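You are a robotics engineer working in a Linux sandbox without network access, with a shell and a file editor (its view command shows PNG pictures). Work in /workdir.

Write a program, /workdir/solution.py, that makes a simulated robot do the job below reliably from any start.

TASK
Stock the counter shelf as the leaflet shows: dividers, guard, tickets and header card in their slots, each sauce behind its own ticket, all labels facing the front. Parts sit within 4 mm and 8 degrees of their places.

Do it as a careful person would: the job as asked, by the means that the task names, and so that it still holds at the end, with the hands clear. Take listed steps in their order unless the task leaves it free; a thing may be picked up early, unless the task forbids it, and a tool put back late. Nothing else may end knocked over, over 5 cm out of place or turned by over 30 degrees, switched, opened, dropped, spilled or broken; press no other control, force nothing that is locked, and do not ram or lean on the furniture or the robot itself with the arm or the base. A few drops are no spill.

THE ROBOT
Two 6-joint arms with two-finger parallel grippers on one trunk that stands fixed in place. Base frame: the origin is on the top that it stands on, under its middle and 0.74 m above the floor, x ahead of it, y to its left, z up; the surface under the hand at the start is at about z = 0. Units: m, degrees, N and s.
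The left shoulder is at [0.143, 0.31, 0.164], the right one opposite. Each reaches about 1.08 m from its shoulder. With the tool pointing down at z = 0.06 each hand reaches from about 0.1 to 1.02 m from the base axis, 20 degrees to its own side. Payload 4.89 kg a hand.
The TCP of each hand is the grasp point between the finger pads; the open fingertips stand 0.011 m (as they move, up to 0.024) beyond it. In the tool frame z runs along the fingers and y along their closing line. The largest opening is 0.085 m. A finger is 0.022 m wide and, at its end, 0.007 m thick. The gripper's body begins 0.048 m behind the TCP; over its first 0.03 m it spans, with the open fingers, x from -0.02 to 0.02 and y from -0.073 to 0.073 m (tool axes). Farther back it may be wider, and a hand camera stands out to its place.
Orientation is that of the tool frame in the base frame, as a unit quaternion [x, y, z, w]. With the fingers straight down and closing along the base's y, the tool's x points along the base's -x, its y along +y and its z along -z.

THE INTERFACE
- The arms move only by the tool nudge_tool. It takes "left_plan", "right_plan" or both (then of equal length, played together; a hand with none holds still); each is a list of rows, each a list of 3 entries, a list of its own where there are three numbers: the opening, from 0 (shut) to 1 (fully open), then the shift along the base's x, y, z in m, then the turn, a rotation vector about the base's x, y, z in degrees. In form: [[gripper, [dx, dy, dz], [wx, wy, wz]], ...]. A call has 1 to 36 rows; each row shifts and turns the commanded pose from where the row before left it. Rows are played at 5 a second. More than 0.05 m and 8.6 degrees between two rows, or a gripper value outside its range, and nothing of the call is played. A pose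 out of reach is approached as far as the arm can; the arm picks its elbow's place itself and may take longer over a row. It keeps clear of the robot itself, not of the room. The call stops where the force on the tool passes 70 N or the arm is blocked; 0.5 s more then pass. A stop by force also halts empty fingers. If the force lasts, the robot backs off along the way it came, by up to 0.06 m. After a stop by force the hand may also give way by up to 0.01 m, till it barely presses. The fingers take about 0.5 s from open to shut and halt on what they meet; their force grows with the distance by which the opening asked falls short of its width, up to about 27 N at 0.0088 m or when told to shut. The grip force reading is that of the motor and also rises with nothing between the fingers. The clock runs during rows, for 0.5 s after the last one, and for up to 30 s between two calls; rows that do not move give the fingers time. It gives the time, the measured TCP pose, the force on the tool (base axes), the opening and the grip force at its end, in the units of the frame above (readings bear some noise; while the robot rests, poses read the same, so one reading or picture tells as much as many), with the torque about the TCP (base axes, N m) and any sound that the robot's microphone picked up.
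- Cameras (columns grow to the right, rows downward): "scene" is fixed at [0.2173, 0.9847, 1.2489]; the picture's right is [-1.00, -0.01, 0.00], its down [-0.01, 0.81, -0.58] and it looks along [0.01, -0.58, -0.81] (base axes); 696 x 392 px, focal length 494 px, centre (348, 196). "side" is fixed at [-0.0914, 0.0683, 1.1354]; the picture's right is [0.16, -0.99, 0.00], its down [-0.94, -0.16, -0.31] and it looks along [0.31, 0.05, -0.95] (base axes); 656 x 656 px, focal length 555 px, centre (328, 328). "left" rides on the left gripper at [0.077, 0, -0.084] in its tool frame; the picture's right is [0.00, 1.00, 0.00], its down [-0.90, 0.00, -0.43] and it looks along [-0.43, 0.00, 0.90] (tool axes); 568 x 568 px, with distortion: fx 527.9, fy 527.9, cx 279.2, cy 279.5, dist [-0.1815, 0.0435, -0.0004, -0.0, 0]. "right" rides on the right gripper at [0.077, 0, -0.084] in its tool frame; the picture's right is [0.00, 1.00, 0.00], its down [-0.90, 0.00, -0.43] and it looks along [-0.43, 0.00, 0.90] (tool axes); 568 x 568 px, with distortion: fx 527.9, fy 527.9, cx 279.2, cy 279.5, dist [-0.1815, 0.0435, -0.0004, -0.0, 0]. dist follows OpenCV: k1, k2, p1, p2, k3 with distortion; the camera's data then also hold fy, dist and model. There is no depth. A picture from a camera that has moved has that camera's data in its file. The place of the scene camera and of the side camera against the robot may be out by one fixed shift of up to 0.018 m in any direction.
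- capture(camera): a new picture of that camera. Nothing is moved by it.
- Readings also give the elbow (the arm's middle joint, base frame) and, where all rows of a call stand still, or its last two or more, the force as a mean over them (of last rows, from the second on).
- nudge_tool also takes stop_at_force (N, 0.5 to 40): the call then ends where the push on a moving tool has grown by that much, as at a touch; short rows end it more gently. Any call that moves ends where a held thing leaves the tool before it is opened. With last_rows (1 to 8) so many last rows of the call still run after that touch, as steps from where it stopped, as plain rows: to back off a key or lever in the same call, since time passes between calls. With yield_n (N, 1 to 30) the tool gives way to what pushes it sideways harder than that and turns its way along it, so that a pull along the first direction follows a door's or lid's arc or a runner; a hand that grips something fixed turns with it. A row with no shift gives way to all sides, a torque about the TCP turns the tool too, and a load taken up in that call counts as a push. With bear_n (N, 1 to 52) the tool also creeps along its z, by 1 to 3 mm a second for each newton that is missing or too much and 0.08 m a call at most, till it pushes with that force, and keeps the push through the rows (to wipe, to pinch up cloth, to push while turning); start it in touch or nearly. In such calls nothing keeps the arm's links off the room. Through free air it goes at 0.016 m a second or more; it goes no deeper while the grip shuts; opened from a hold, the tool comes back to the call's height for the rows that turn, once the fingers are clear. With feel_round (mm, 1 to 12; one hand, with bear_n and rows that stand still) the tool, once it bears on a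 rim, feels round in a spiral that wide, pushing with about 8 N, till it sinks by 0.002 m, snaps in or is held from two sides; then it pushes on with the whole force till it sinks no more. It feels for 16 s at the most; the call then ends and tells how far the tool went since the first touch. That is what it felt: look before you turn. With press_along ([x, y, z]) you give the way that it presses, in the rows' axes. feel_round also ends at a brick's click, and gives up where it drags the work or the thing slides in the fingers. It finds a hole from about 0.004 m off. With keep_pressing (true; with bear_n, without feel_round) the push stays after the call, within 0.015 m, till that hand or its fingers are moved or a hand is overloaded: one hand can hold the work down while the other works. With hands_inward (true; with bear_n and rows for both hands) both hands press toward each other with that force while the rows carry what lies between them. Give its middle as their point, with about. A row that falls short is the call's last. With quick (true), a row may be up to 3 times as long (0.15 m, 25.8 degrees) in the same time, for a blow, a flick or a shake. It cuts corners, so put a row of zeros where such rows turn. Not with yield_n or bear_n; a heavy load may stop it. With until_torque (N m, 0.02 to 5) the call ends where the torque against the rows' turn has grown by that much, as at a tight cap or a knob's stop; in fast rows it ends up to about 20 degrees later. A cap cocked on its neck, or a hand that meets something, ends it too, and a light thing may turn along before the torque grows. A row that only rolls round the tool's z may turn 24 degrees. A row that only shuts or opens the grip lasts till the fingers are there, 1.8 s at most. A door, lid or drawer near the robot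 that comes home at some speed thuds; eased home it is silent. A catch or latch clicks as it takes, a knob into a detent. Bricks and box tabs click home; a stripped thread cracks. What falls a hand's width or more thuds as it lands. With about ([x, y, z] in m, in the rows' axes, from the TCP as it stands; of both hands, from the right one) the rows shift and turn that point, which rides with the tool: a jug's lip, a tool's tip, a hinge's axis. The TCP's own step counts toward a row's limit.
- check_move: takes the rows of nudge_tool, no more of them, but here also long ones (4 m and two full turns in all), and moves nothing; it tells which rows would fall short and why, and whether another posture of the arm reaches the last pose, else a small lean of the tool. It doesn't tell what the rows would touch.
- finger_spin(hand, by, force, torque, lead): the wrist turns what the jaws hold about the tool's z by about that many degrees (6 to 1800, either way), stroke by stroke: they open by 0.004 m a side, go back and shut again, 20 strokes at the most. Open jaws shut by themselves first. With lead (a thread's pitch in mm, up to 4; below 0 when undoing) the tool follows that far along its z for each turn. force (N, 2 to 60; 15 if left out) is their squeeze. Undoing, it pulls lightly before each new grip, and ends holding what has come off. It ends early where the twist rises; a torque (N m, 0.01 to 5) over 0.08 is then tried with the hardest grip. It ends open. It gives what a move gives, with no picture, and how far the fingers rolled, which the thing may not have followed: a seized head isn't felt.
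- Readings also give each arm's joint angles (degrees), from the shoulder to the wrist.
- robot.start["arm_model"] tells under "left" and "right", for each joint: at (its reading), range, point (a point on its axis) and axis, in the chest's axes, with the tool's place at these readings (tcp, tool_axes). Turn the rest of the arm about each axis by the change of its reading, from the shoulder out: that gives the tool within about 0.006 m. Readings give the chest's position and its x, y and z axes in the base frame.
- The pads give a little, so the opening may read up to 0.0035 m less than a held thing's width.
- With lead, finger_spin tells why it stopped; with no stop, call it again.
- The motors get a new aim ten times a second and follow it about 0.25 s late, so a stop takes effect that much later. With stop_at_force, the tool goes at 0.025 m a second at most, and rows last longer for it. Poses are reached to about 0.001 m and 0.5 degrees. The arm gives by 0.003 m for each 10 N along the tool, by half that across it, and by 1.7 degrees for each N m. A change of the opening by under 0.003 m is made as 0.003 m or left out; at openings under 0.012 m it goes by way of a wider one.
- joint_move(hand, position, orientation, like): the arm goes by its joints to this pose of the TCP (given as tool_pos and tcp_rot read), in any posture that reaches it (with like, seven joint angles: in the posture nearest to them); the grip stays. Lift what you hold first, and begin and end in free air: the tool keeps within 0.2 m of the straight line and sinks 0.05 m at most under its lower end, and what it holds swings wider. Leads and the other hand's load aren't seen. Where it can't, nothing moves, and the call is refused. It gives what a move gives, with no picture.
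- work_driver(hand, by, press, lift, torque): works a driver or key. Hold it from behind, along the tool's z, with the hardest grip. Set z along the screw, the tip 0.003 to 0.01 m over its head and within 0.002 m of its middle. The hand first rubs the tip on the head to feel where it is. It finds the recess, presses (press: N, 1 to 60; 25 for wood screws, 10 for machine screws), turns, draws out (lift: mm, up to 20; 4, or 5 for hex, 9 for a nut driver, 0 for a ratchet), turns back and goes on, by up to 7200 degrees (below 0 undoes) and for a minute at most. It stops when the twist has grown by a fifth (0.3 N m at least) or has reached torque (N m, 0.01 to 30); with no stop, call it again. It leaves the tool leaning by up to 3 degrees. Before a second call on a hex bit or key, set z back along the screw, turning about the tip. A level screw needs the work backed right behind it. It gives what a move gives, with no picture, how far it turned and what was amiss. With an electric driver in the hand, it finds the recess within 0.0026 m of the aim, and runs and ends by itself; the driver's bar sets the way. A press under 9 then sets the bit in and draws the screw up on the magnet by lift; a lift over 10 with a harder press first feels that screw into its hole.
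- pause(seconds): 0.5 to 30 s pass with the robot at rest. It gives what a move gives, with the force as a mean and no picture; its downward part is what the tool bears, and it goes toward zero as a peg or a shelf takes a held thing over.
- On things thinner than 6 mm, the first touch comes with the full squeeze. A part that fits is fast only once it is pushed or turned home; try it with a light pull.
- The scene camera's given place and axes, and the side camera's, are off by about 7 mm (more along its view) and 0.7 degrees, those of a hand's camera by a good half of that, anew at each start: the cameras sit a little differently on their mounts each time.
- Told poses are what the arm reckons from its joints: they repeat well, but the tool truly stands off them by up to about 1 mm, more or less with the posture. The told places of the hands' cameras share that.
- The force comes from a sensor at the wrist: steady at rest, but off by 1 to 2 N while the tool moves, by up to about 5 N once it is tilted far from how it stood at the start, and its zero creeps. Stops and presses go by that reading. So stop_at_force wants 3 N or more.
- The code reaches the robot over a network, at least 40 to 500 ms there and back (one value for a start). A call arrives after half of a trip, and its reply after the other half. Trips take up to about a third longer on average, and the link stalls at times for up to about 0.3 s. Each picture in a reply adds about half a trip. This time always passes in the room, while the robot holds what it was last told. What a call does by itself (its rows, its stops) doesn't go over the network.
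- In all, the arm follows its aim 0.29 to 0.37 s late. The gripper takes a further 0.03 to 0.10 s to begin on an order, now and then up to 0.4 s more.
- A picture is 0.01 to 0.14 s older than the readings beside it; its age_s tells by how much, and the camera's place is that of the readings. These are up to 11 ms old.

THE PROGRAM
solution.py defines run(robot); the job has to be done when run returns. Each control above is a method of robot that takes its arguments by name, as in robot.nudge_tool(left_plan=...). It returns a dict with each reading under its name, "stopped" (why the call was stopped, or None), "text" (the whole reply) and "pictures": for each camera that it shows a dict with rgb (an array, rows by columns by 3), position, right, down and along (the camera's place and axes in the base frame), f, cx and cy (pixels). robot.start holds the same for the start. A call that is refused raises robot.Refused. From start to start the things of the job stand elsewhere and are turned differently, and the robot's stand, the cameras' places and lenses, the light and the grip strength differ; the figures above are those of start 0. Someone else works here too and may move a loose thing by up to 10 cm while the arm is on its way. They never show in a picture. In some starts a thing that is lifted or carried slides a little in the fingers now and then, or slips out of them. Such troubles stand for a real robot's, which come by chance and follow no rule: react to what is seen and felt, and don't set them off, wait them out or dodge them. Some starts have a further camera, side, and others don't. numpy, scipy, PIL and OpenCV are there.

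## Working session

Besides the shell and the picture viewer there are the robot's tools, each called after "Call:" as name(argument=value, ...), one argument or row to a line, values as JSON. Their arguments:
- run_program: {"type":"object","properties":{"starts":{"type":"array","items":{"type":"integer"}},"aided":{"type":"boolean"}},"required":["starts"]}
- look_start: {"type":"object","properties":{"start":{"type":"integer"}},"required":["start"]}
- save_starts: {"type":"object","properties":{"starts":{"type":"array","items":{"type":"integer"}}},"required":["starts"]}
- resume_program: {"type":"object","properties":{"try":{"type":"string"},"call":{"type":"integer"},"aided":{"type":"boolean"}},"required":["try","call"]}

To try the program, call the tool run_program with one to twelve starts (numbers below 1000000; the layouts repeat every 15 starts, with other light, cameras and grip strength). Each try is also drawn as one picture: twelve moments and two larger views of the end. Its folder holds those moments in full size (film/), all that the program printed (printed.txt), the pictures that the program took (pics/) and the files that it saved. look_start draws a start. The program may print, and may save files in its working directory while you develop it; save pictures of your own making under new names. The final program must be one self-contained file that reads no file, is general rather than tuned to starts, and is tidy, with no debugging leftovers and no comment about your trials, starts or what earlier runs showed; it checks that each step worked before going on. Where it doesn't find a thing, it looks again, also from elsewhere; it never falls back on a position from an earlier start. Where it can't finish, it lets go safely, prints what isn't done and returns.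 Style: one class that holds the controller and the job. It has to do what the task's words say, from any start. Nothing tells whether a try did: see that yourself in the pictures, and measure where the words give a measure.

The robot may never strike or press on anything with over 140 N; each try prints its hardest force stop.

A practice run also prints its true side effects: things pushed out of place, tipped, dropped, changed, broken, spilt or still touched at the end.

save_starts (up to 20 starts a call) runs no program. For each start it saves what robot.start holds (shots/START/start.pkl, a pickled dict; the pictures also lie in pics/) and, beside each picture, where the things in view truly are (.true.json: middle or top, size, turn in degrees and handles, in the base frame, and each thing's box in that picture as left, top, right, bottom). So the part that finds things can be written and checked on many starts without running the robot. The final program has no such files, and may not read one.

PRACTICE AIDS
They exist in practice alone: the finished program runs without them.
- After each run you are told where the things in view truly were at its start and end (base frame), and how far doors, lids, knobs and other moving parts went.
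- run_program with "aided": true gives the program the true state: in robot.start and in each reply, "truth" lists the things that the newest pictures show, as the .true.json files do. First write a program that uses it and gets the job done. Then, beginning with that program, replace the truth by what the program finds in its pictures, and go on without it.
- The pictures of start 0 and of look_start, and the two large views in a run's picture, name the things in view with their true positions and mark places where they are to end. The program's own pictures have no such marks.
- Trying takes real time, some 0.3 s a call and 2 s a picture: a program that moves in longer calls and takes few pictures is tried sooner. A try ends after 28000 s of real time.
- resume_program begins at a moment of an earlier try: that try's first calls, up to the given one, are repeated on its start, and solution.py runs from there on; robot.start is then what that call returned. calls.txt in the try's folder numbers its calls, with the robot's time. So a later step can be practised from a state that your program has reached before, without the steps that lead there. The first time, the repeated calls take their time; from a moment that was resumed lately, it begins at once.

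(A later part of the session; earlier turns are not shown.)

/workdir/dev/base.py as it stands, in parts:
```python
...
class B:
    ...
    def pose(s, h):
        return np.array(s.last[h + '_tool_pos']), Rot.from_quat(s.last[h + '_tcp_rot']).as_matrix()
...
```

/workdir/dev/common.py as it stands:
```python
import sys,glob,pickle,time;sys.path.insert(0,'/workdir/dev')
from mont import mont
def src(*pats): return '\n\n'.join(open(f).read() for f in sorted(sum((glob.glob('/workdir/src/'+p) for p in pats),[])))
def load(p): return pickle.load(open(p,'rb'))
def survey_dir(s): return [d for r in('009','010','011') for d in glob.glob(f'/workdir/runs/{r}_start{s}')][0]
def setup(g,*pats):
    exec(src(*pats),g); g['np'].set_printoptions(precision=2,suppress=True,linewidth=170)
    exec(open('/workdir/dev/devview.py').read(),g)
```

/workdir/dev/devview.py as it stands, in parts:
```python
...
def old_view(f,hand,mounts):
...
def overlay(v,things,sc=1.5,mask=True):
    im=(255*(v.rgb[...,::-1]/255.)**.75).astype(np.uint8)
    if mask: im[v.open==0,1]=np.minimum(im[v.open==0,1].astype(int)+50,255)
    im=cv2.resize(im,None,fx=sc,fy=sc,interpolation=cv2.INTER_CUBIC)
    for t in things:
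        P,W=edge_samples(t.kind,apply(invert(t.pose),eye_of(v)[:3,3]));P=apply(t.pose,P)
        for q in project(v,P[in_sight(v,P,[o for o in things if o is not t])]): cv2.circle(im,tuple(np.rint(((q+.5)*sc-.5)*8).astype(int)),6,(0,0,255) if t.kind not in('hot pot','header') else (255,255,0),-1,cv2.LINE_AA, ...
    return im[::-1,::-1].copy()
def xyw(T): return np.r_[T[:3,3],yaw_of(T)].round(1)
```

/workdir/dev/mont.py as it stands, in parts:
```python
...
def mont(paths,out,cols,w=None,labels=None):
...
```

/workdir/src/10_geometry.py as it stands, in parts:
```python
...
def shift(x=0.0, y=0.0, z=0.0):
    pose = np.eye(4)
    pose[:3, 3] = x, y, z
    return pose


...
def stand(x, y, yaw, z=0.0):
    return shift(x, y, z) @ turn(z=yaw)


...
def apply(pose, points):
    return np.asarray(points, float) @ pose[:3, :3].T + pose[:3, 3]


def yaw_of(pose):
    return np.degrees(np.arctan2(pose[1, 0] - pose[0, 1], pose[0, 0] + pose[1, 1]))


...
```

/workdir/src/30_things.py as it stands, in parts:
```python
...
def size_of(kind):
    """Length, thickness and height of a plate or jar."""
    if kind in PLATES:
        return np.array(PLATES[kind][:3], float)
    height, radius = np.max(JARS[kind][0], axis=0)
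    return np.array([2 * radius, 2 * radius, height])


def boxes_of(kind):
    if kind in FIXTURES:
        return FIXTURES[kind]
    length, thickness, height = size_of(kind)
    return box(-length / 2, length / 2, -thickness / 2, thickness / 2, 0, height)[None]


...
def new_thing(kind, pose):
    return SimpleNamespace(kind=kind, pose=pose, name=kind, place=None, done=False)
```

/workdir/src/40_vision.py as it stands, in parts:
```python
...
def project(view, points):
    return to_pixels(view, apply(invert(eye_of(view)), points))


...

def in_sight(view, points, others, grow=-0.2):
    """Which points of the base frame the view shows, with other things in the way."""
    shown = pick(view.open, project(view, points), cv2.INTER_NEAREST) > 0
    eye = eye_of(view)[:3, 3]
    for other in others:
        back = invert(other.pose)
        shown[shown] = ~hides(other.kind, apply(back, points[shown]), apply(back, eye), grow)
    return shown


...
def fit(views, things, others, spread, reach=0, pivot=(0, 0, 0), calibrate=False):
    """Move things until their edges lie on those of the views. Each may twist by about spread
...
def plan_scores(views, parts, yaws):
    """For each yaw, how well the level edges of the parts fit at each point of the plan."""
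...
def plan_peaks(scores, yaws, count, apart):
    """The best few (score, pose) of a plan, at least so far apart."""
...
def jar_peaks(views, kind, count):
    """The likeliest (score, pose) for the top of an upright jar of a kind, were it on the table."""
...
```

View /workdir/start0/pics/000_scene.png

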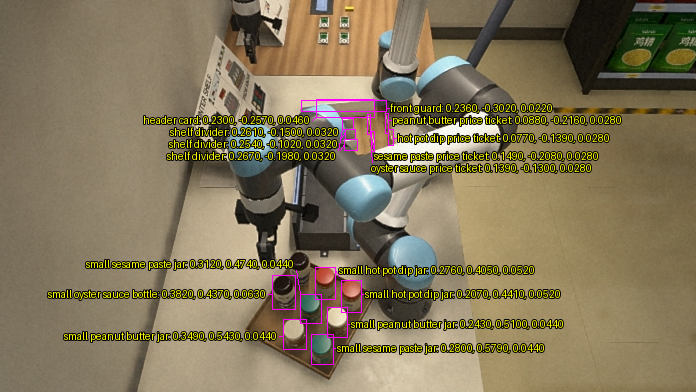

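```bash
cd /workdir; d=$(python3 -c "
import sys;sys.path.insert(0,'dev')
from common import *
print(survey_dir(1))"); ls $d; python3 dev/mont.py /tmp/m.png 4 400 $d/sl0.png $d/sl1.png $d/sl2.png $d/sl3.png $d/sr0.png $d/sr1.png $d/sr2.png $d/sr3.png; cat dev/mont.py; ls runs/012_start1 | head -100 | tr '\n' ' '
```

```text
calls.txt
film
film.png
pics
printed.txt
sl0.pkl
sl0.png
sl1.pkl
sl1.png
sl2.pkl
sl2.png
sl3.pkl
sl3.png
solution.py
sr0.pkl
sr0.png
sr1.pkl
sr1.png
sr2.pkl
sr2.png
sr3.pkl
sr3.png
import sys,cv2,numpy as np
def mont(paths,out,cols,w=None,labels=None):
    ims=[cv2.imread(p) if isinstance(p,str) else p for p in paths]
    if w is None: w=max(i.shape[1] for i in ims)
    ims=[cv2.resize(i,(w,int(i.shape[0]*w/i.shape[1])),interpolation=cv2.INTER_AREA if i.shape[1]>w else cv2.INTER_CUBIC) for i in ims]
    h=max(i.shape[0] for i in ims)
    rows=(len(ims)+cols-1)//cols
    M=np.zeros((rows*h,cols*w,3),np.uint8)
    for k,i in enumerate(ims):
        M[(k//cols)*h:(k//cols)*h+i.shape[0],(k%cols)*w:(k%cols+1)*w]=i
        if labels: cv2.putText(M,str(labels[k]),((k%cols)*w+4,(k//cols)*h+16),0,0.55,(0,255,255),2)
    cv2.imwrite(out,M)
if __name__=='__main__':
    mont(sys.argv[4:],sys.argv[1],int(sys.argv[2]),int(sys.argv[3]),[p.split('/')[-1][:-4] for p in sys.argv[4:]])
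calls.txt film film.png hot0.pkl hot0.png hot1.pkl hot1.png hot10.pkl hot10.png hot2.pkl hot2.png hot3.pkl hot3.png hot4.pkl hot4.png hot5.pkl hot5.png hot6.pkl hot6.png hot7.pkl hot7.png hot8.pkl hot8.png hot9.pkl hot9.png hot_g.pkl hot_g.png hot_h.pkl hot_h.png hot_l.pkl hot_l.png hot_m.pkl hot_m.png hot_o.pkl hot_o.png oys0.pkl oys0.png oys1.pkl oys1.png oys10.pkl oys10.png oys2.pkl oys2.png oys3.pkl oys3.png oys4.pkl oys4.png oys5.pkl oys5.png oys6.pkl oys6.png oys7.pkl oys7.png oys8.pkl oys8.png oys9.pkl oys9.png oys_g.pkl oys_g.png oys_h.pkl oys_h.png oys_l.pkl oys_l.png oys_m.pkl oys_m.png oys_o.pkl oys_o.png pea0.pkl pea0.png pea1.pkl pea1.png pea10.pkl pea10.png pea2.pkl pea2.png pea3.pkl pea3.png pea4.pkl pea4.png pea5.pkl pea5.png pea6.pkl pea6.png pea7.pkl pea7.png pea8.pkl pea8.png pea9.pkl pea9.png pea_g.pkl pea_g.png pea_h.pkl pea_h.png pea_l.pkl pea_l.png pea_m.pkl pea_m.png pea_o.pkl pea_o.png pics 
```

View /tmp/m.png

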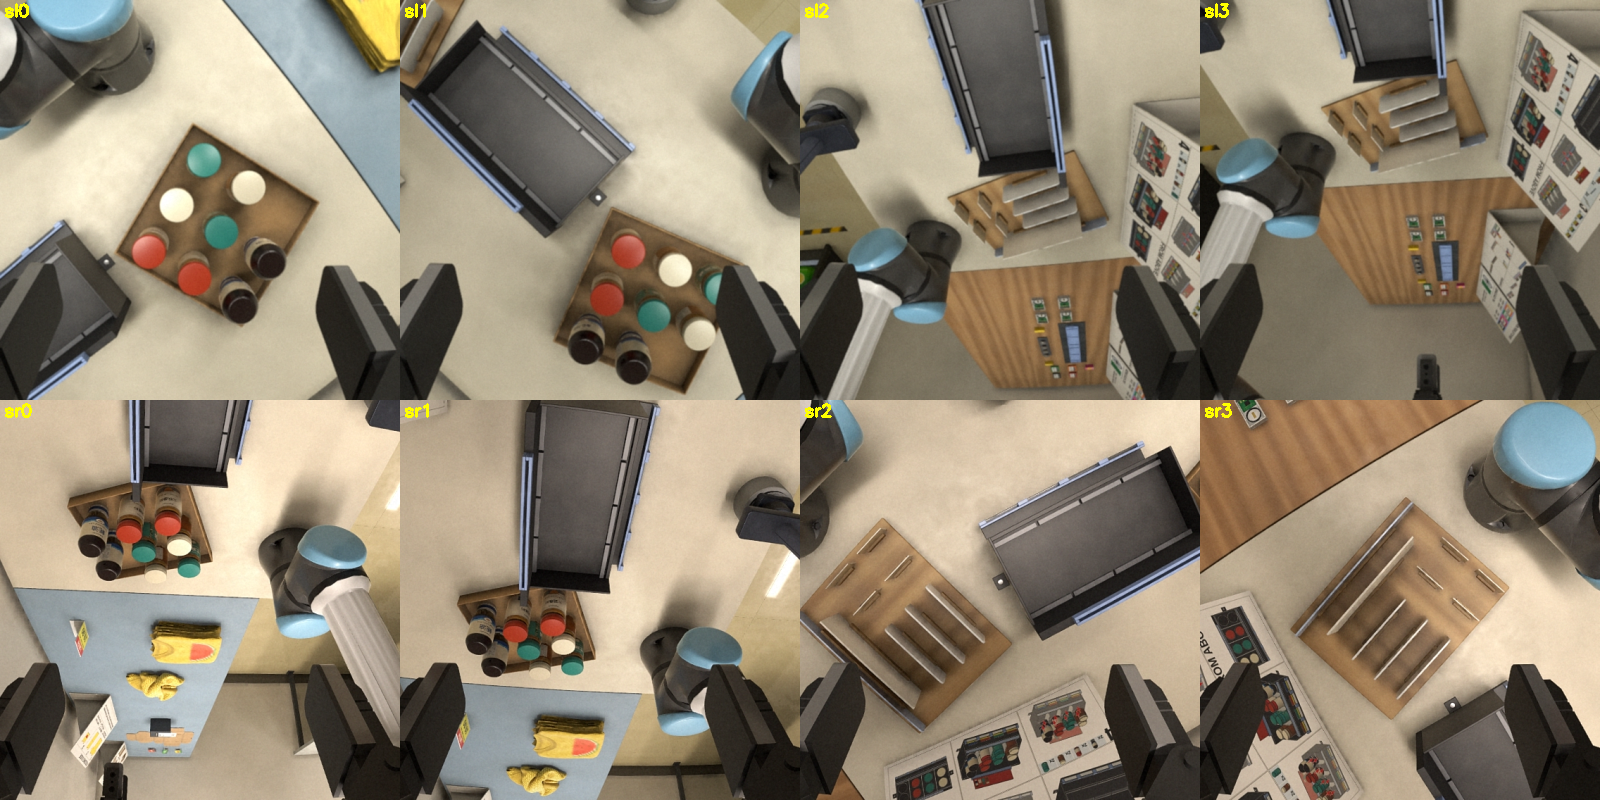

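```bash
cd /workdir; cat > /tmp/b.py <<'E'
import sys;sys.path.insert(0,'/workdir/dev')
from common import *
setup(globals(),'[0-4]*.py')
s=int(sys.argv[1])
t0=time.time();M={h:np.zeros(6) for h in HANDS};V=[old_view(f,'left' if f[-6]=='l' else 'right',M) for f in sorted(glob.glob(survey_dir(s)+'/s??.pkl'))]
T={}
for nm,parts,yaws in(('shelf',[('shelf',np.eye(4))],np.arange(-20,21,2.)),('rack',[('rack',np.eye(4))]+[(k,stand(x,y,w,8)) for k,x,y,w,_ in HOLDERS],np.arange(-44,45,2.)),('tray',[('tray',np.eye(4))],np.arange(-44,45,2.))):
    P=plan_peaks(plan_scores(V,parts,yaws),yaws,2,60);T[nm]=new_thing(nm,P[0][1]);print(nm,xyw(P[0][1]))
J=[new_thing(k,p@shift(z=4)) for k in SAUCES for a,p in jar_peaks(V,k,2)]
al=list(T.values())+J
t0=time.time()
print(fit(V,[T['shelf']],al,[4,4,1,0,0,1],reach=12,calibrate=True),M,xyw(T['shelf'].pose),time.time()-t0)
print(fit(V,[T['shelf']],al,[4,4,1,0,0,1],calibrate=True),M,xyw(T['shelf'].pose),time.time()-t0)
for k in('rack','tray'): print(fit(V,[T[k]],al,[6,6,0.5,0,0,2],reach=14),xyw(T[k].pose),time.time()-t0)
print(np.array(fit(V,J,al,[4,4,0.5,0,0,0],reach=10)).T,time.time()-t0)
tr=V[0].truth
for j in J:
    C=np.array([t['centre'] for t in tr if j.kind in t['name'] and 'small' in t['name']])*1000;d=j.pose[:3,3]+[0,0,size_of(j.kind)[2]/2]-C;print(j.kind,d[np.linalg.norm(d,axis=1).argmin()])
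Pl=[new_thing(k,T['rack'].pose@stand(x,y,w,8)) for k,x,y,w,_ in HOLDERS];al+=Pl
print(np.array(fit(V,Pl,al,[3,1,0.5,1,0,1],reach=6)).T,time.time()-t0)
for j in Pl:
    C=np.array([t['centre'] for t in tr])*1000;d=apply(j.pose,[0,0,size_of(j.kind)[2]/2])-C;i=np.linalg.norm(d,axis=1).argmin();print(j.kind,d[i],tr[i]['name'],tr[i]['yaw'],yaw_of(j.pose).round(1))
mont([overlay(V[i],al) for i in (0,1,6,7)],'/tmp/m.png',2)
E
python3 /tmp/b.py 1
```

```text
shelf [340.  20.   0.   0.]
rack [ 362.5 -437.5    0.    18. ]
tray [405.  372.5   0.   20. ]
[(5560, np.float32(0.84908867))] {'left': array([ 2.29,  0.37,  1.75,  0.12, -0.04, -0.31]), 'right': array([ 3.21, -4.31, -1.24, -0.2 ,  0.27, -0.13])} [338.9  20.   -2.   -0. ] 1.4117708206176758
[(5537, np.float32(0.84955764))] {'left': array([ 2.28, -0.03,  1.91,  0.1 , -0.04, -0.32]), 'right': array([ 3.34, -4.45, -1.03, -0.2 ,  0.26, -0.12])} [338.8  20.   -2.2  -0. ] 2.1999094486236572
[(4142, np.float32(0.56723875))] [ 359.4 -434.4   -0.7   17.4] 2.7931880950927734
[(1031, np.float32(0.66863114))] [402.1 371.   -0.2  20.1] 3.0417518615722656
[[450.   508.   426.   477.   613.   582.   695.   563.  ]
 [  0.77   0.67   0.69   0.72   0.79   0.71   0.76   0.75]] 4.832311153411865
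peanut [ 0.15  0.46 -0.33]
peanut [-0.3   0.54 -0.16]
sesame [-0.36  0.82 -0.13]
sesame [ 0.47  1.09 -0.42]
hot pot [ 0.29  0.27 -0.51]
hot pot [-0.47  0.28 -0.25]
oyster [ 26.31 -73.79  -0.09]
oyster [ 0.11 -0.31 -0.08]
[[556.   538.   569.   300.   492.   366.   429.   376.   425.  ]
 [  0.81   0.83   0.64   0.74   0.65   0.76   0.81   0.83   0.86]] 6.50288200378418
divider [ 0.93 -1.23 -0.59] shelf divider 17.0 17.5
divider [ 1.26  0.68 -0.57] shelf divider 17.0 17.1
divider [ 0.29 -2.31 -0.59] shelf divider 17.0 17.4
guard [ 0.64  1.83 -1.35] front guard 17.0 17.6
header [ 0.92 -0.7  -1.32] header card 17.0 17.5
ticket [ 1.71  0.95 -0.88] peanut butter price ticket -73.0 -72.6
ticket [ 0.82 -1.9  -0.62] sesame paste price ticket -73.0 -72.9
ticket [ 1.26  1.23 -0.93] hot pot dip price ticket -73.0 -72.9
ticket [ 0.96 -0.13 -0.73] oyster sauce price ticket -73.0 -73.3
```

View /tmp/m.png

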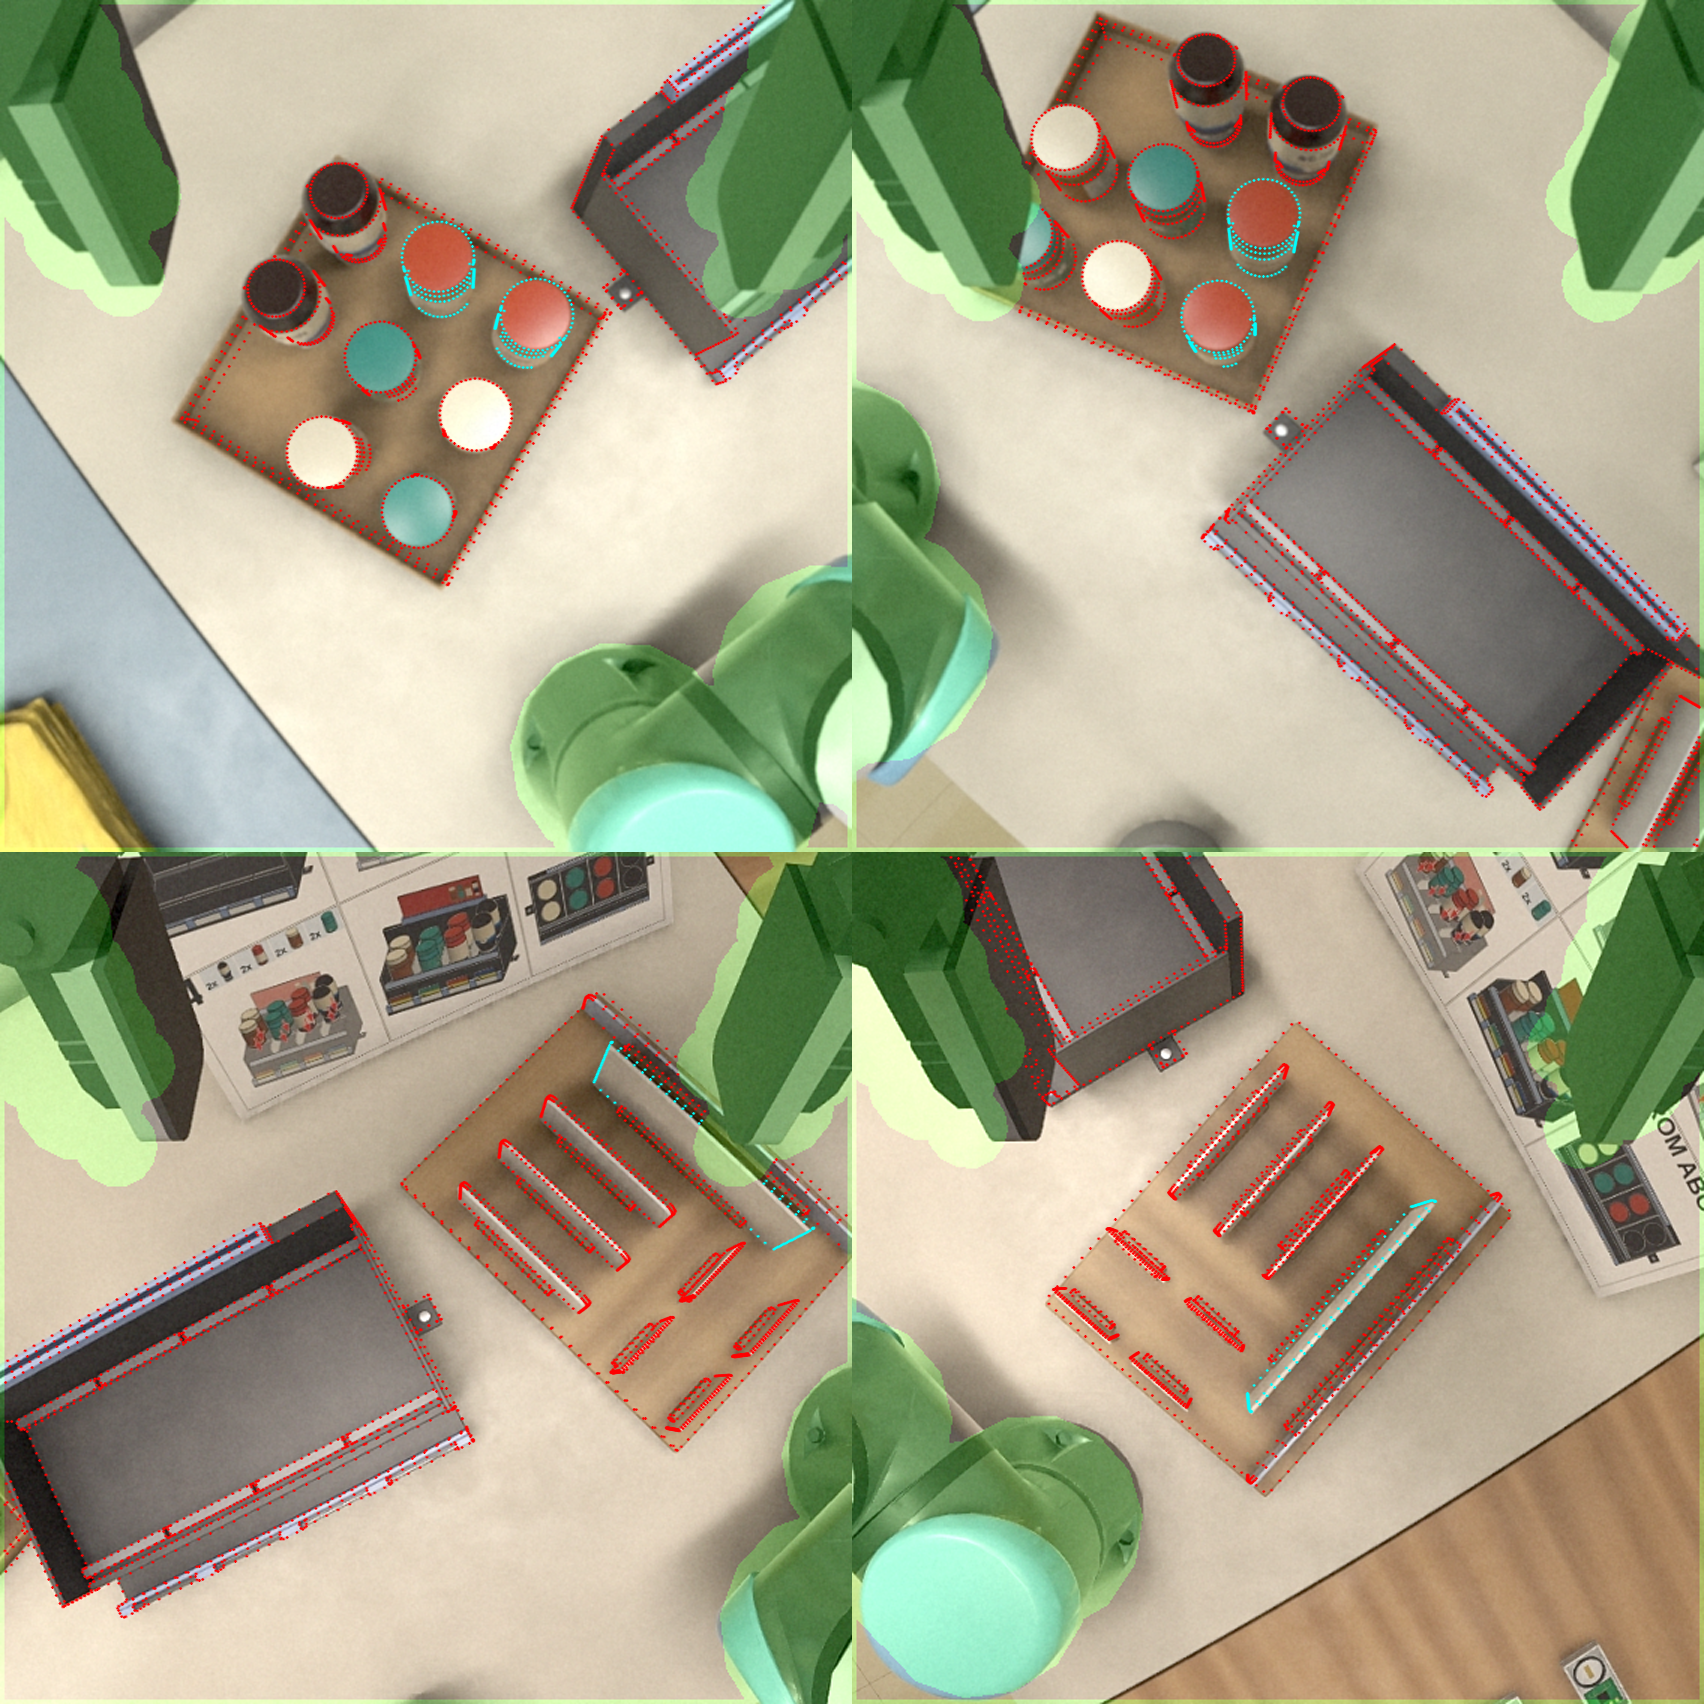

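```bash
cd /workdir; cat dev/fitcol2.py | head -60; python3 - <<'E'
import sys;sys.path.insert(0,'dev')
from common import *
import numpy as np
for s in range(15):
    d=load(survey_dir(s)+'/sl0.pkl');tr=d['truth']
    print(s,sorted(set(round(t['centre'][2],4) for t in tr)),np.round(np.delete(d['last']['left_joint angles'],2)[0]),np.round(d['last']['right_joint angles'][0]))
print(tr[0])
E
ls shots | wc -l; cat runs/010_start1/solution.py | tail -40
```

```text
from fitcol import *
from scipy.optimize import least_squares
def hand(op):
    y=op/2;t=.011+np.sqrt(.0575**2-(y-.0057)**2)-.044;S=[]
    cy=.057+.005*op/.085;cz=-.065-.023*op/.085
    for s in(-1,1):
        for x in(-.007,.007):
            S+=[[x,s*(y+.004),t-.004,.004],[x,s*(y+.007),t-.02,.006],[x,s*(y+.025),t-.051,.006],[x,s*cy,cz,.006]]
    return np.array(S)
def seg(P,a,b):
    v=b-a;s=np.clip(((P-a)*v).sum(-1)/np.maximum((v*v).sum(-1),1e-12),0,1);return np.linalg.norm(P-a-s[...,None]*v,axis=-1)
rows=[]
for i,(h,poses,g,t,qs,op) in enumerate(O):
    m=re.search(r'\(row (\d+): (.*?); short by',t)
    ql=qs['left'];L=frames('left',*fk('left',ql[:2]+ql[3:]))
    if m and 'meet' in m[2] and int(m[1])>2:
        k=int(m[1])-1;ks=[(k-1,1),(k,-1)]
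    elif m and int(m[1])>2: ks=[(int(m[1])-2,1)]
    elif not m: ks=[(len(poses)-1,1),(len(poses)-6,1)]
    else: continue
    for k,sg in ks:
        f=frames('right',*poses[k])
        if f is not None: rows.append((i,sg,f,L,op,m[2][-4:] if m else ''))
A={k:np.array([r[2][k] for r in rows])[:,None] for k in 'bneEWpr'};R=np.array([r[2]['R'] for r in rows]);Q=np.array([r[2]['q'] for r in rows])
Lf={k:np.array([r[3][k] for r in rows])[:,None] for k in 'bneEWp'};SG=np.array([r[1] for r in rows]);H=np.array([hand(r[4]) for r in rows])
P0=dict(rc=.095,c0=.04,c1=.045,rh=.087,lh=.135,ru=.06,re=.08,le=.135,rf=.06,rw=.06,lw=0.,rw2=.055,rt=.04,rcam=.018,rblk=.018,px0=-.02,pz0=.1,px1=-.2,pz1=.6,rp=.025,rb=.06,zb=.03,rs=.08,ls=0.02,sz=0.,rw1=.054)
def clear(m):
    g=type('g',(),m);b,n,e,E,W,p=[A[k] for k in 'bneEWp'];t=np.linspace(0,1,12)[None,:,None]
    T=lambda v:p+np.einsum('nij,nkj->nki',R,np.broadcast_to(v,(len(R),)+np.shape(v)[-2:]))
    w1=W+OFFS*n;w2=w1+.1*e
    mov=dict(hous=(b+g.lh*n,g.rh),up=(b+.138*n+t*(E-b),g.ru),elb=(E+g.le*n,g.re),fore=(E+t*(W-E),g.rf),w1=(W+g.lw*n+t*(OFFS-g.lw)*n,g.rw),w2=(w1+t*.1*e,g.rw2),
      tool=(T(np.array([[0,0,z] for z in np.linspace(-.24,-.11,8)])),g.rt),palm=(T(np.array([[0,y,-.075] for y in(-.02,0,.02)])),.024),fing=(T(H[...,:3]),H[...,3]),cam=(T(np.array([[.08,0,-.1]])),g.rcam),blk=(T(np.array([[-.042,0,-.095],[-.042,0,-.112]])),g.rblk))
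    def arm(F):
        b,n,E=F['b'],F['n'],F['E'];f=b*[1,1,0]
        return dict(col=(f+g.c0*Z,f+g.c1*Z,g.rc),sh=(b+g.sz*Z,b+g.ls*n,g.rs),hous=(b+g.lh*n,b+g.lh*n,g.rh),up=(b+.138*n,E+.138*n,g.ru),elb=(E+g.le*n,E+g.le*n,g.re))
    pole=dict(pole=(np.array([g.px0,0,g.pz0]),np.array([g.px1,0,g.pz1]),g.rp),foot=(np.array([0,0,g.zb]),np.array([0,0,g.zb]),g.rb))
    out={}
    for k,(P,r) in mov.items():
        for nm,S in(('',pole),('o',arm(Lf)),('s',arm(A))):
            if nm=='s' and k in('hous','up','elb','fore'): continue
            for j,(a,c,rr) in S.items(): out[k+'-'+nm+j]=(seg(P,a,c)-r-rr).min(1)
    out['q4']=(159.2-Q[:,2])*.007
    return out
keys=list(P0)
def res(x):
    c=np.array(list(clear(dict(zip(keys,x))).values())).min(0)
    return np.r_[np.minimum(c*SG,0)*1000,(x-list(P0.values()))*15]
s=least_squares(res,list(P0.values()),loss='soft_l1',x_scale=.01,max_nfev=40)
m=dict(zip(keys,s.x));print({k:round(float(v),3) for k,v in m.items()})
C=clear(m);N=list(C);c=np.array(list(C.values()));w=c.argmin(0);c=c.min(0)*1000
for j in sorted(set(w)):
    a=(w==j)&(SG>0);b=(w==j)&(SG<0)
    print(N[j],a.sum(),b.sum(),'okmin',np.sort(c[a])[:3].round(0),'failmax',np.sort(c[b])[::-1][:5].round(0))
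0 [0.022, 0.028, 0.032, 0.044, 0.046, 0.052, 0.063] -37.0 0.0
1 [0.022, 0.028, 0.032, 0.044, 0.046, 0.052, 0.063] -1.0 12.0
2 [0.022, 0.028, 0.032, 0.044, 0.046, 0.052, 0.063] -31.0 14.0
3 [0.022, 0.028, 0.032, 0.044, 0.046, 0.052, 0.063] -3.0 24.0
4 [0.022, 0.028, 0.032, 0.044, 0.046, 0.052, 0.063] -89.0 27.0
5 [0.022, 0.028, 0.032, 0.044, 0.046, 0.052, 0.063] 5.0 0.0
6 [0.022, 0.028, 0.032, 0.044, 0.046, 0.052, 0.063] 10.0 1.0
7 [0.022, 0.028, 0.032, 0.044, 0.046, 0.052, 0.063] 22.0 0.0
8 [0.022, 0.028, 0.032, 0.044, 0.046, 0.052, 0.063] 11.0 11.0
9 [0.022, 0.028, 0.032, 0.044, 0.046, 0.052, 0.063] 10.0 6.0
10 [0.022, 0.028, 0.032, 0.044, 0.046, 0.052, 0.063] 29.0 -91.0
11 [0.022, 0.028, 0.032, 0.044, 0.046, 0.052, 0.063] 4.0 17.0
12 [0.022, 0.028, 0.032, 0.044, 0.046, 0.052, 0.063] 4.0 9.0
13 [0.022, 0.028, 0.032, 0.044, 0.046, 0.052, 0.063] 38.0 -91.0
14 [0.022, 0.028, 0.032, 0.044, 0.046, 0.052, 0.063] -14.0 25.0
{'name': 'shelf divider', 'centre': [0.341, -0.194, 0.032], 'size': [0.131, 0.003, 0.048], 'yaw': 25.0, 'tilt': 0, 'foot_top_z': [0.008, 0.056]}
20
    if abs(c)>1: return None
    q4=np.arccos(c); q2=np.arctan2(a,b)-np.arctan2(FORE*np.sin(q4),UPPER+FORE*np.cos(q4))
    q5=q2+q4+np.pi/2-np.arctan2(e@r,e[2]); q6=np.arccos(R[:,2]@n)
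    q7=s*np.arctan2(R[:,1]@e,-R[:,0]@e)
    return np.degrees([s*phi,q2,q4,q5,q6,q7])
def fk(h,q):
    s=SIDE[h];q1,q2,q4,q5,q6,q7=np.radians(q);r=np.array([np.cos(q1),s*np.sin(q1),0]);n=s*np.cross(Z,r)
    u=lambda a:np.sin(a)*r+np.cos(a)*Z
    e=u(q2+q4-q5+np.pi/2); z=np.cos(q6)*n+np.sin(q6)*s*np.cross(n,e)
    k=np.cross(z,e); x=-np.cos(q7)*e+s*np.sin(q7)*k; y=np.cross(z,x)
    return BASE[h]+UPPER*u(q2)+FORE*u(q2+q4)+OFFS*n+WRIST*e+TOOL*z,np.c_[x,y,z]
ALONG = np.array([-0.429, 0, 0.903])
def joints(b, h):
    q = b.last[h + '_joint angles']; return np.array(q[:2] + q[3:])
def jmove(b, h, q1):
    p, R = b.aim[h]; q0 = ik(h, p, R); q0[5] *= -1; rows = []
    n = int(np.abs(q1 - q0).max() / 4) + 2
    for t in np.arange(1, n + 1) / n:
        p1, R1 = fk(h, q0 + t * (q1 - q0))
        rows.append([1.0, (p1 - p).tolist(), Rot.from_matrix(R1 @ R.T).as_rotvec(degrees=True).tolist()]); p, R = p1, R1
    rows += [[1.0, [0, 0, 0], [0, 0, 0]]] * 2
    while rows:
        b.last = b.r.nudge_tool(**{h + '_plan': rows[:36]}); rows = rows[36:]
        if b.last['stopped']: print('STOPPED', b.last['stopped']); p, R = b.pose(h); break
    b.aim[h] = p, R

def run(robot):
    from scipy.optimize import least_squares
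    b = B(robot); home = {}
    for h in BASE:
        q = ik(h, *b.aim[h]); q[5] *= -1
        home[h] = np.r_[q[0], -12, 72, 60, 90, q[5]]; jmove(b, h, home[h])
    for h in BASE:
        for k, y in enumerate([0.42, 0.14, -0.14, -0.42]):
            def res(x):
                p, R = fk(h, np.r_[home[h][:3], x]); c = p + R @ CAM_AT; d = np.array([0.29, y, 0.04]) - c
                return np.r_[10 * (d / np.linalg.norm(d) - R @ np.array([-0.33, 0, 0.944])), R[2, 1], (x[2] - home[h][5]) / 500, 1 + R[2, 2]]
            x = min((least_squares(res, [60, 90, a], bounds=([-30, 20, -170], [200, 160, 170])) for a in (-150, -60, 60, 150)), key=lambda s: s.cost).x
            jmove(b, h, np.r_[home[h][:3], x]); b.snap(h, f's{h[0]}{k}')
        jmove(b, h, home[h])
```

```bash
cd /workdir; python3 - <<'E'
import re
p='src/40_vision.py';s=open(p).read()
s=s.replace('''def in_sight(view''','''def covering(view, things):
    """Mask of the pixels that things cover."""
    mask = np.zeros(view.rgb.shape[:2], np.uint8)
    for thing in things:
        for low, high in boxes_of(thing.kind):
            pixels = project(view, apply(thing.pose, list(product(*zip(low, high)))))
            if np.abs(pixels).max() < 5000:
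                cv2.fillConvexPoly(mask, cv2.convexHull(pixels.astype(np.int32)), 1)
    return mask


def without(views, things):
    """The views with these things blanked out."""
    return [SimpleNamespace(**{**vars(view), 'open': view.open & (1 - covering(view, things))}) for view in views]


def in_sight(view''')
open(p,'w').write(s)
E
cat > /tmp/c.py <<'E'
import sys;sys.path.insert(0,'/workdir/dev')
from common import *
setup(globals(),'[0-4]*.py')
for s in map(int,sys.argv[1:]):
    t0=time.time();M={h:np.zeros(6) for h in HANDS};V=[old_view(f,'left' if f[-6]=='l' else 'right',M) for f in sorted(glob.glob(survey_dir(s)+'/s??.pkl'))]
    al=[];o=f'{s}: '
    for nm,parts,yaws in(('shelf',[('shelf',np.eye(4))],np.arange(-20,21,2.)),('rack',[('rack',np.eye(4))]+[(k,stand(x,y,w,8)) for k,x,y,w,_ in HOLDERS],np.arange(-44,45,2.)),('tray',[('tray',np.eye(4))],np.arange(-44,45,2.)),('leaflet',[('leaflet',LEAFLET_LEAN)],np.arange(-120,-59,2.))):
        P=plan_peaks(plan_scores(without(V,al),parts,yaws),yaws,2,60);t=new_thing(nm,P[0][1]@parts[0][1]);al.append(t)
        r=fit(V,[t],al,[4,4,.3,0,0,1],reach=12,calibrate=True) if nm=='shelf' else fit(V,[t],al,[8,8,0,0,0,2],reach=16)
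        o+=f'{nm} {xyw(t.pose)[[0,1,3]]} {P[0][0]:.2f}/{P[1][0]:.2f} {r[0][1]:.2f} '
    print(o)
    tr=V[0].truth;o='    ';W=without(V,[al[0],al[3]])
    for k in SAUCES:
        P=jar_peaks(W,k,3);T=np.array([t['centre'][:2] for t in tr if k in t['name'] and 'small' in t['name']])*1000
        J=[new_thing(k,p@shift(z=4)) for a,p in P];R=fit(V,J,al+J,[5,5,0,0,0,0],reach=10)
        o+=k+' '+' '.join(f'{a:.2f},{r[1]:.2f}({np.linalg.norm(T-j.pose[:2,3],axis=1).min():.0f})' for (a,p),j,r in zip(P,J,R))+' | '
    print(o,round(time.time()-t0),flush=True)
    pickle.dump(dict(fix={t.kind:t.pose for t in al},truth=tr,last=V[0].last),open(f'/workdir/dev/w{s}.pkl','wb'))
E
(python3 /tmp/c.py 0 1 2 3 4 5 6 7 > /tmp/c1.txt &  python3 /tmp/c.py 8 9 10 11 12 13 14 > /tmp/c2.txt; wait); cat /tmp/c1.txt /tmp/c2.txt
```

```text
0: shelf [288.1 120.9  -0.1] 0.48/0.30 0.83 rack [ 235.  -301.4    7.8] 0.45/0.25 0.54 tray [315.5 471.8 -27.9] 0.54/0.23 0.58 leaflet [ 499.5 -159.4  -90.3] 0.31/0.26 0.68 
    peanut 0.70,0.58(1) 0.67,0.58(2) 0.22,0.24(642) | sesame 0.71,0.64(1) 0.70,0.59(1) 0.02,0.54(1244) | hot pot 0.62,0.71(1) 0.61,0.72(1) 0.09,0.46(108) | oyster 0.53,0.85(1) 0.13,0.71(79) 0.11,0.32(599) |  21
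1: shelf [339.5  19.1  -0.1] 0.47/0.31 0.84 rack [ 360.2 -433.6   17.7] 0.48/0.27 0.54 tray [401.4 376.   20. ] 0.47/0.22 0.54 leaflet [ 549.4 -299.3  -91.7] 0.31/0.22 0.73 
    peanut 0.77,0.65(1) 0.66,0.59(1) 0.20,0.04(331) | sesame 0.71,0.62(2) 0.71,0.66(1) 0.01,0.48(1161) | hot pot 0.60,0.75(2) 0.60,0.74(1) 0.07,0.33(517) | oyster 0.60,0.78(77) 0.60,0.69(3) 0.07,0.34(582) |  26
2: shelf [288.1 118.9  -0. ] 0.47/0.32 0.86 rack [ 204.9 -316.4   -1.4] 0.47/0.26 0.53 tray [348.9 456.3 -25.9] 0.53/0.22 0.55 leaflet [ 444.9 -201.8 -102.6] 0.34/0.23 0.67 
    peanut 0.72,0.73(1) 0.67,0.66(1) 0.23,0.26(644) | sesame 0.73,0.73(0) 0.71,0.68(0) 0.02,0.51(1138) | hot pot 0.66,0.79(1) 0.63,0.76(1) 0.06,0.47(423) | oyster 0.58,0.86(1) 0.26,0.83(79) 0.17,0.33(371) |  27
3: shelf [338.5  70.4   0.1] 0.43/0.29 0.89 rack [ 320.8 -362.3  -16.1] 0.51/0.28 0.55 tray [413.6 413.8  11.3] 0.46/0.22 0.60 leaflet [ 570.5 -247.1  -90.3] 0.28/0.20 0.72 
    peanut 0.79,0.80(2) 0.62,0.70(2) 0.18,0.23(591) | sesame 0.71,0.73(2) 0.71,0.71(3) 0.03,0.41(1221) | hot pot 0.64,0.78(3) 0.62,0.85(2) 0.09,0.32(507) | oyster 0.64,0.83(75) 0.64,0.82(3) 0.18,0.32(614) |  29
4: shelf [287.3  71.5   0. ] 0.46/0.29 0.88 rack [ 267.3 -338.8  -10. ] 0.52/0.30 0.62 tray [348.6 434.    4. ] 0.37/0.19 0.43 leaflet [ 480.7 -254.4  -91.1] 0.33/0.24 0.82 
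    peanut 0.59,0.65(1) 0.45,0.66(2) 0.23,0.28(501) | sesame 0.72,0.67(1) 0.68,0.73(2) 0.04,0.56(1220) | hot pot 0.67,0.73(2) 0.48,0.76(4) 0.03,0.41(108) | oyster 0.52,0.81(77) 0.50,0.77(1) 0.27,0.39(669) |  29
5: shelf [338.2 -29.2  -0. ] 0.47/0.29 0.91 rack [ 363.1 -487.1   20.4] 0.50/0.28 0.59 tray [311.3 281.4  -7. ] 0.48/0.27 0.50 leaflet [ 548.6 -338.2  -94.2] 0.26/0.24 0.76 
    peanut 0.77,0.64(2) 0.69,0.67(2) 0.17,0.14(583) | sesame 0.73,0.69(2) 0.71,0.58(3) 0.02,0.66(1113) | hot pot 0.64,0.74(2) 0.63,0.66(2) 0.09,0.47(112) | oyster 0.65,0.80(2) 0.60,0.80(76) 0.08,0.30(430) |  29
6: shelf [336.7 -30.2  -0. ] 0.48/0.31 0.79 rack [ 297.9 -462.5    4.5] 0.50/0.29 0.54 tray [302.8 331.9  14.5] 0.52/0.25 0.57 leaflet [ 504.1 -396.1  -82.3] 0.29/0.23 0.65 
    peanut 0.69,0.60(2) 0.60,0.57(2) 0.19,0.16(588) | sesame 0.65,0.62(2) 0.60,0.63(4) 0.02,0.61(1169) | hot pot 0.59,0.70(4) 0.54,0.74(2) 0.08,0.31(472) | oyster 0.56,0.73(2) 0.55,0.80(77) 0.11,0.32(482) |  29
7: shelf [ 337.4 -131.1   -0. ] 0.42/0.26 0.84 rack [ 323.2 -556.2  -13.9] 0.48/0.27 0.49 tray [255.  217.9   4.3] 0.57/0.26 0.52 leaflet [ 551.8 -477.6  -92.7] 0.25/0.20 0.89 
    peanut 0.78,0.61(2) 0.68,0.62(1) 0.20,0.11(480) | sesame 0.72,0.54(2) 0.71,0.55(3) 0.02,0.35(1066) | hot pot 0.65,0.70(3) 0.61,0.64(2) 0.17,0.27(499) | oyster 0.51,0.75(78) 0.46,0.67(1) 0.12,0.33(400) |  24
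8: shelf [338.2 -29.1  -0. ] 0.49/0.32 0.80 rack [ 321.2 -483.7   -3.5] 0.48/0.29 0.44 tray [297.9 334.9   2.8] 0.56/0.28 0.45 leaflet [ 519.7 -400.4  -89.8] 0.25/0.20 0.58 
    peanut 0.82,0.60(2) 0.66,0.62(2) 0.16,0.16(367) | sesame 0.74,0.62(2) 0.71,0.59(2) 0.02,0.49(1158) | hot pot 0.67,0.57(2) 0.62,0.64(3) 0.09,0.26(486) | oyster 0.60,0.70(1) 0.59,0.72(75) 0.11,0.36(466) |  20
9: shelf [338.8 -31.1  -0.1] 0.46/0.29 0.82 rack [ 307.8 -485.5   -3.3] 0.49/0.29 0.53 tray [309.3 301.3   7.2] 0.58/0.27 0.51 leaflet [ 521.8 -334.8  -84.4] 0.28/0.24 0.69 
    peanut 0.77,0.53(1) 0.66,0.64(1) 0.22,0.20(343) | sesame 0.70,0.57(1) 0.68,0.56(1) 0.04,0.47(1138) | hot pot 0.64,0.69(0) 0.60,0.72(1) 0.08,0.31(489) | oyster 0.62,0.78(78) 0.61,0.71(1) 0.19,0.29(454) |  26
10: shelf [ 339.3 -131.     0.1] 0.49/0.33 0.83 rack [ 308.2 -555.1  -12.6] 0.43/0.24 0.56 tray [227.2 177.9   3.9] 0.61/0.30 0.49 leaflet [ -67.9 -283.6  -89.9] 0.29/0.29 0.42 
    peanut 0.76,0.76(1) 0.74,0.75(2) 0.18,0.27(277) | sesame 0.74,0.72(1) 0.67,0.53(3) 0.06,0.34(877) | hot pot 0.63,0.59(1) 0.60,0.48(1) 0.17,0.30(535) | oyster 0.46,0.77(3) 0.26,0.81(79) 0.19,0.49(538) |  26
11: shelf [338.1  18.8   0. ] 0.50/0.28 0.83 rack [ 349.4 -409.2   -0.6] 0.50/0.28 0.54 tray [326.1 341.2   5.1] 0.57/0.27 0.52 leaflet [ 552.1 -362.9  -85.8] 0.26/0.20 0.71 
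    peanut 0.79,0.68(1) 0.62,0.69(2) 0.19,0.15(486) | sesame 0.72,0.69(1) 0.70,0.70(2) 0.03,0.55(1124) | hot pot 0.68,0.63(1) 0.63,0.73(0) 0.08,0.30(519) | oyster 0.67,0.80(2) 0.64,0.82(79) 0.09,0.27(495) |  29
12: shelf [341.  -30.4   0.1] 0.46/0.30 0.72 rack [ 329.8 -496.5  -14.1] 0.46/0.27 0.46 tray [322.4 324.3 -20.8] 0.55/0.27 0.47 leaflet [ 551.9 -366.2  -91.7] 0.28/0.22 0.68 
    peanut 0.79,0.73(2) 0.68,0.69(2) 0.16,0.21(407) | sesame 0.74,0.59(2) 0.71,0.64(1) 0.02,0.15(449) | hot pot 0.65,0.60(1) 0.64,0.59(2) 0.09,0.30(435) | oyster 0.65,0.70(3) 0.61,0.71(76) 0.08,0.27(453) |  29
13: shelf [ 340.6 -131.6    0. ] 0.42/0.29 0.81 rack [ 325.1 -548.4    3.8] 0.46/0.27 0.52 tray [247.8 177.9  13.2] 0.53/0.25 0.40 leaflet [ 546.4 -506.9  -90.3] 0.26/0.21 0.71 
    peanut 0.75,0.84(2) 0.73,0.72(2) 0.18,0.30(174) | sesame 0.72,0.63(2) 0.70,0.64(3) 0.05,0.30(1036) | hot pot 0.61,0.52(1) 0.58,0.58(3) 0.17,0.28(533) | oyster 0.57,0.81(80) 0.55,0.66(3) 0.22,0.37(709) |  29
14: shelf [340.8  70.8  -0. ] 0.46/0.29 0.82 rack [ 385.1 -386.3   24.9] 0.50/0.27 0.53 tray [443.3 374.4 -24.8] 0.52/0.23 0.55 leaflet [ 565.8 -243.3  -88.8] 0.26/0.22 0.67 
    peanut 0.75,0.75(2) 0.66,0.70(1) 0.16,0.11(427) | sesame 0.69,0.72(2) 0.68,0.68(2) 0.02,0.38(1162) | hot pot 0.63,0.71(4) 0.59,0.73(4) 0.09,0.32(500) | oyster 0.68,0.78(2) 0.62,0.85(76) 0.14,0.25(564) |  29
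```

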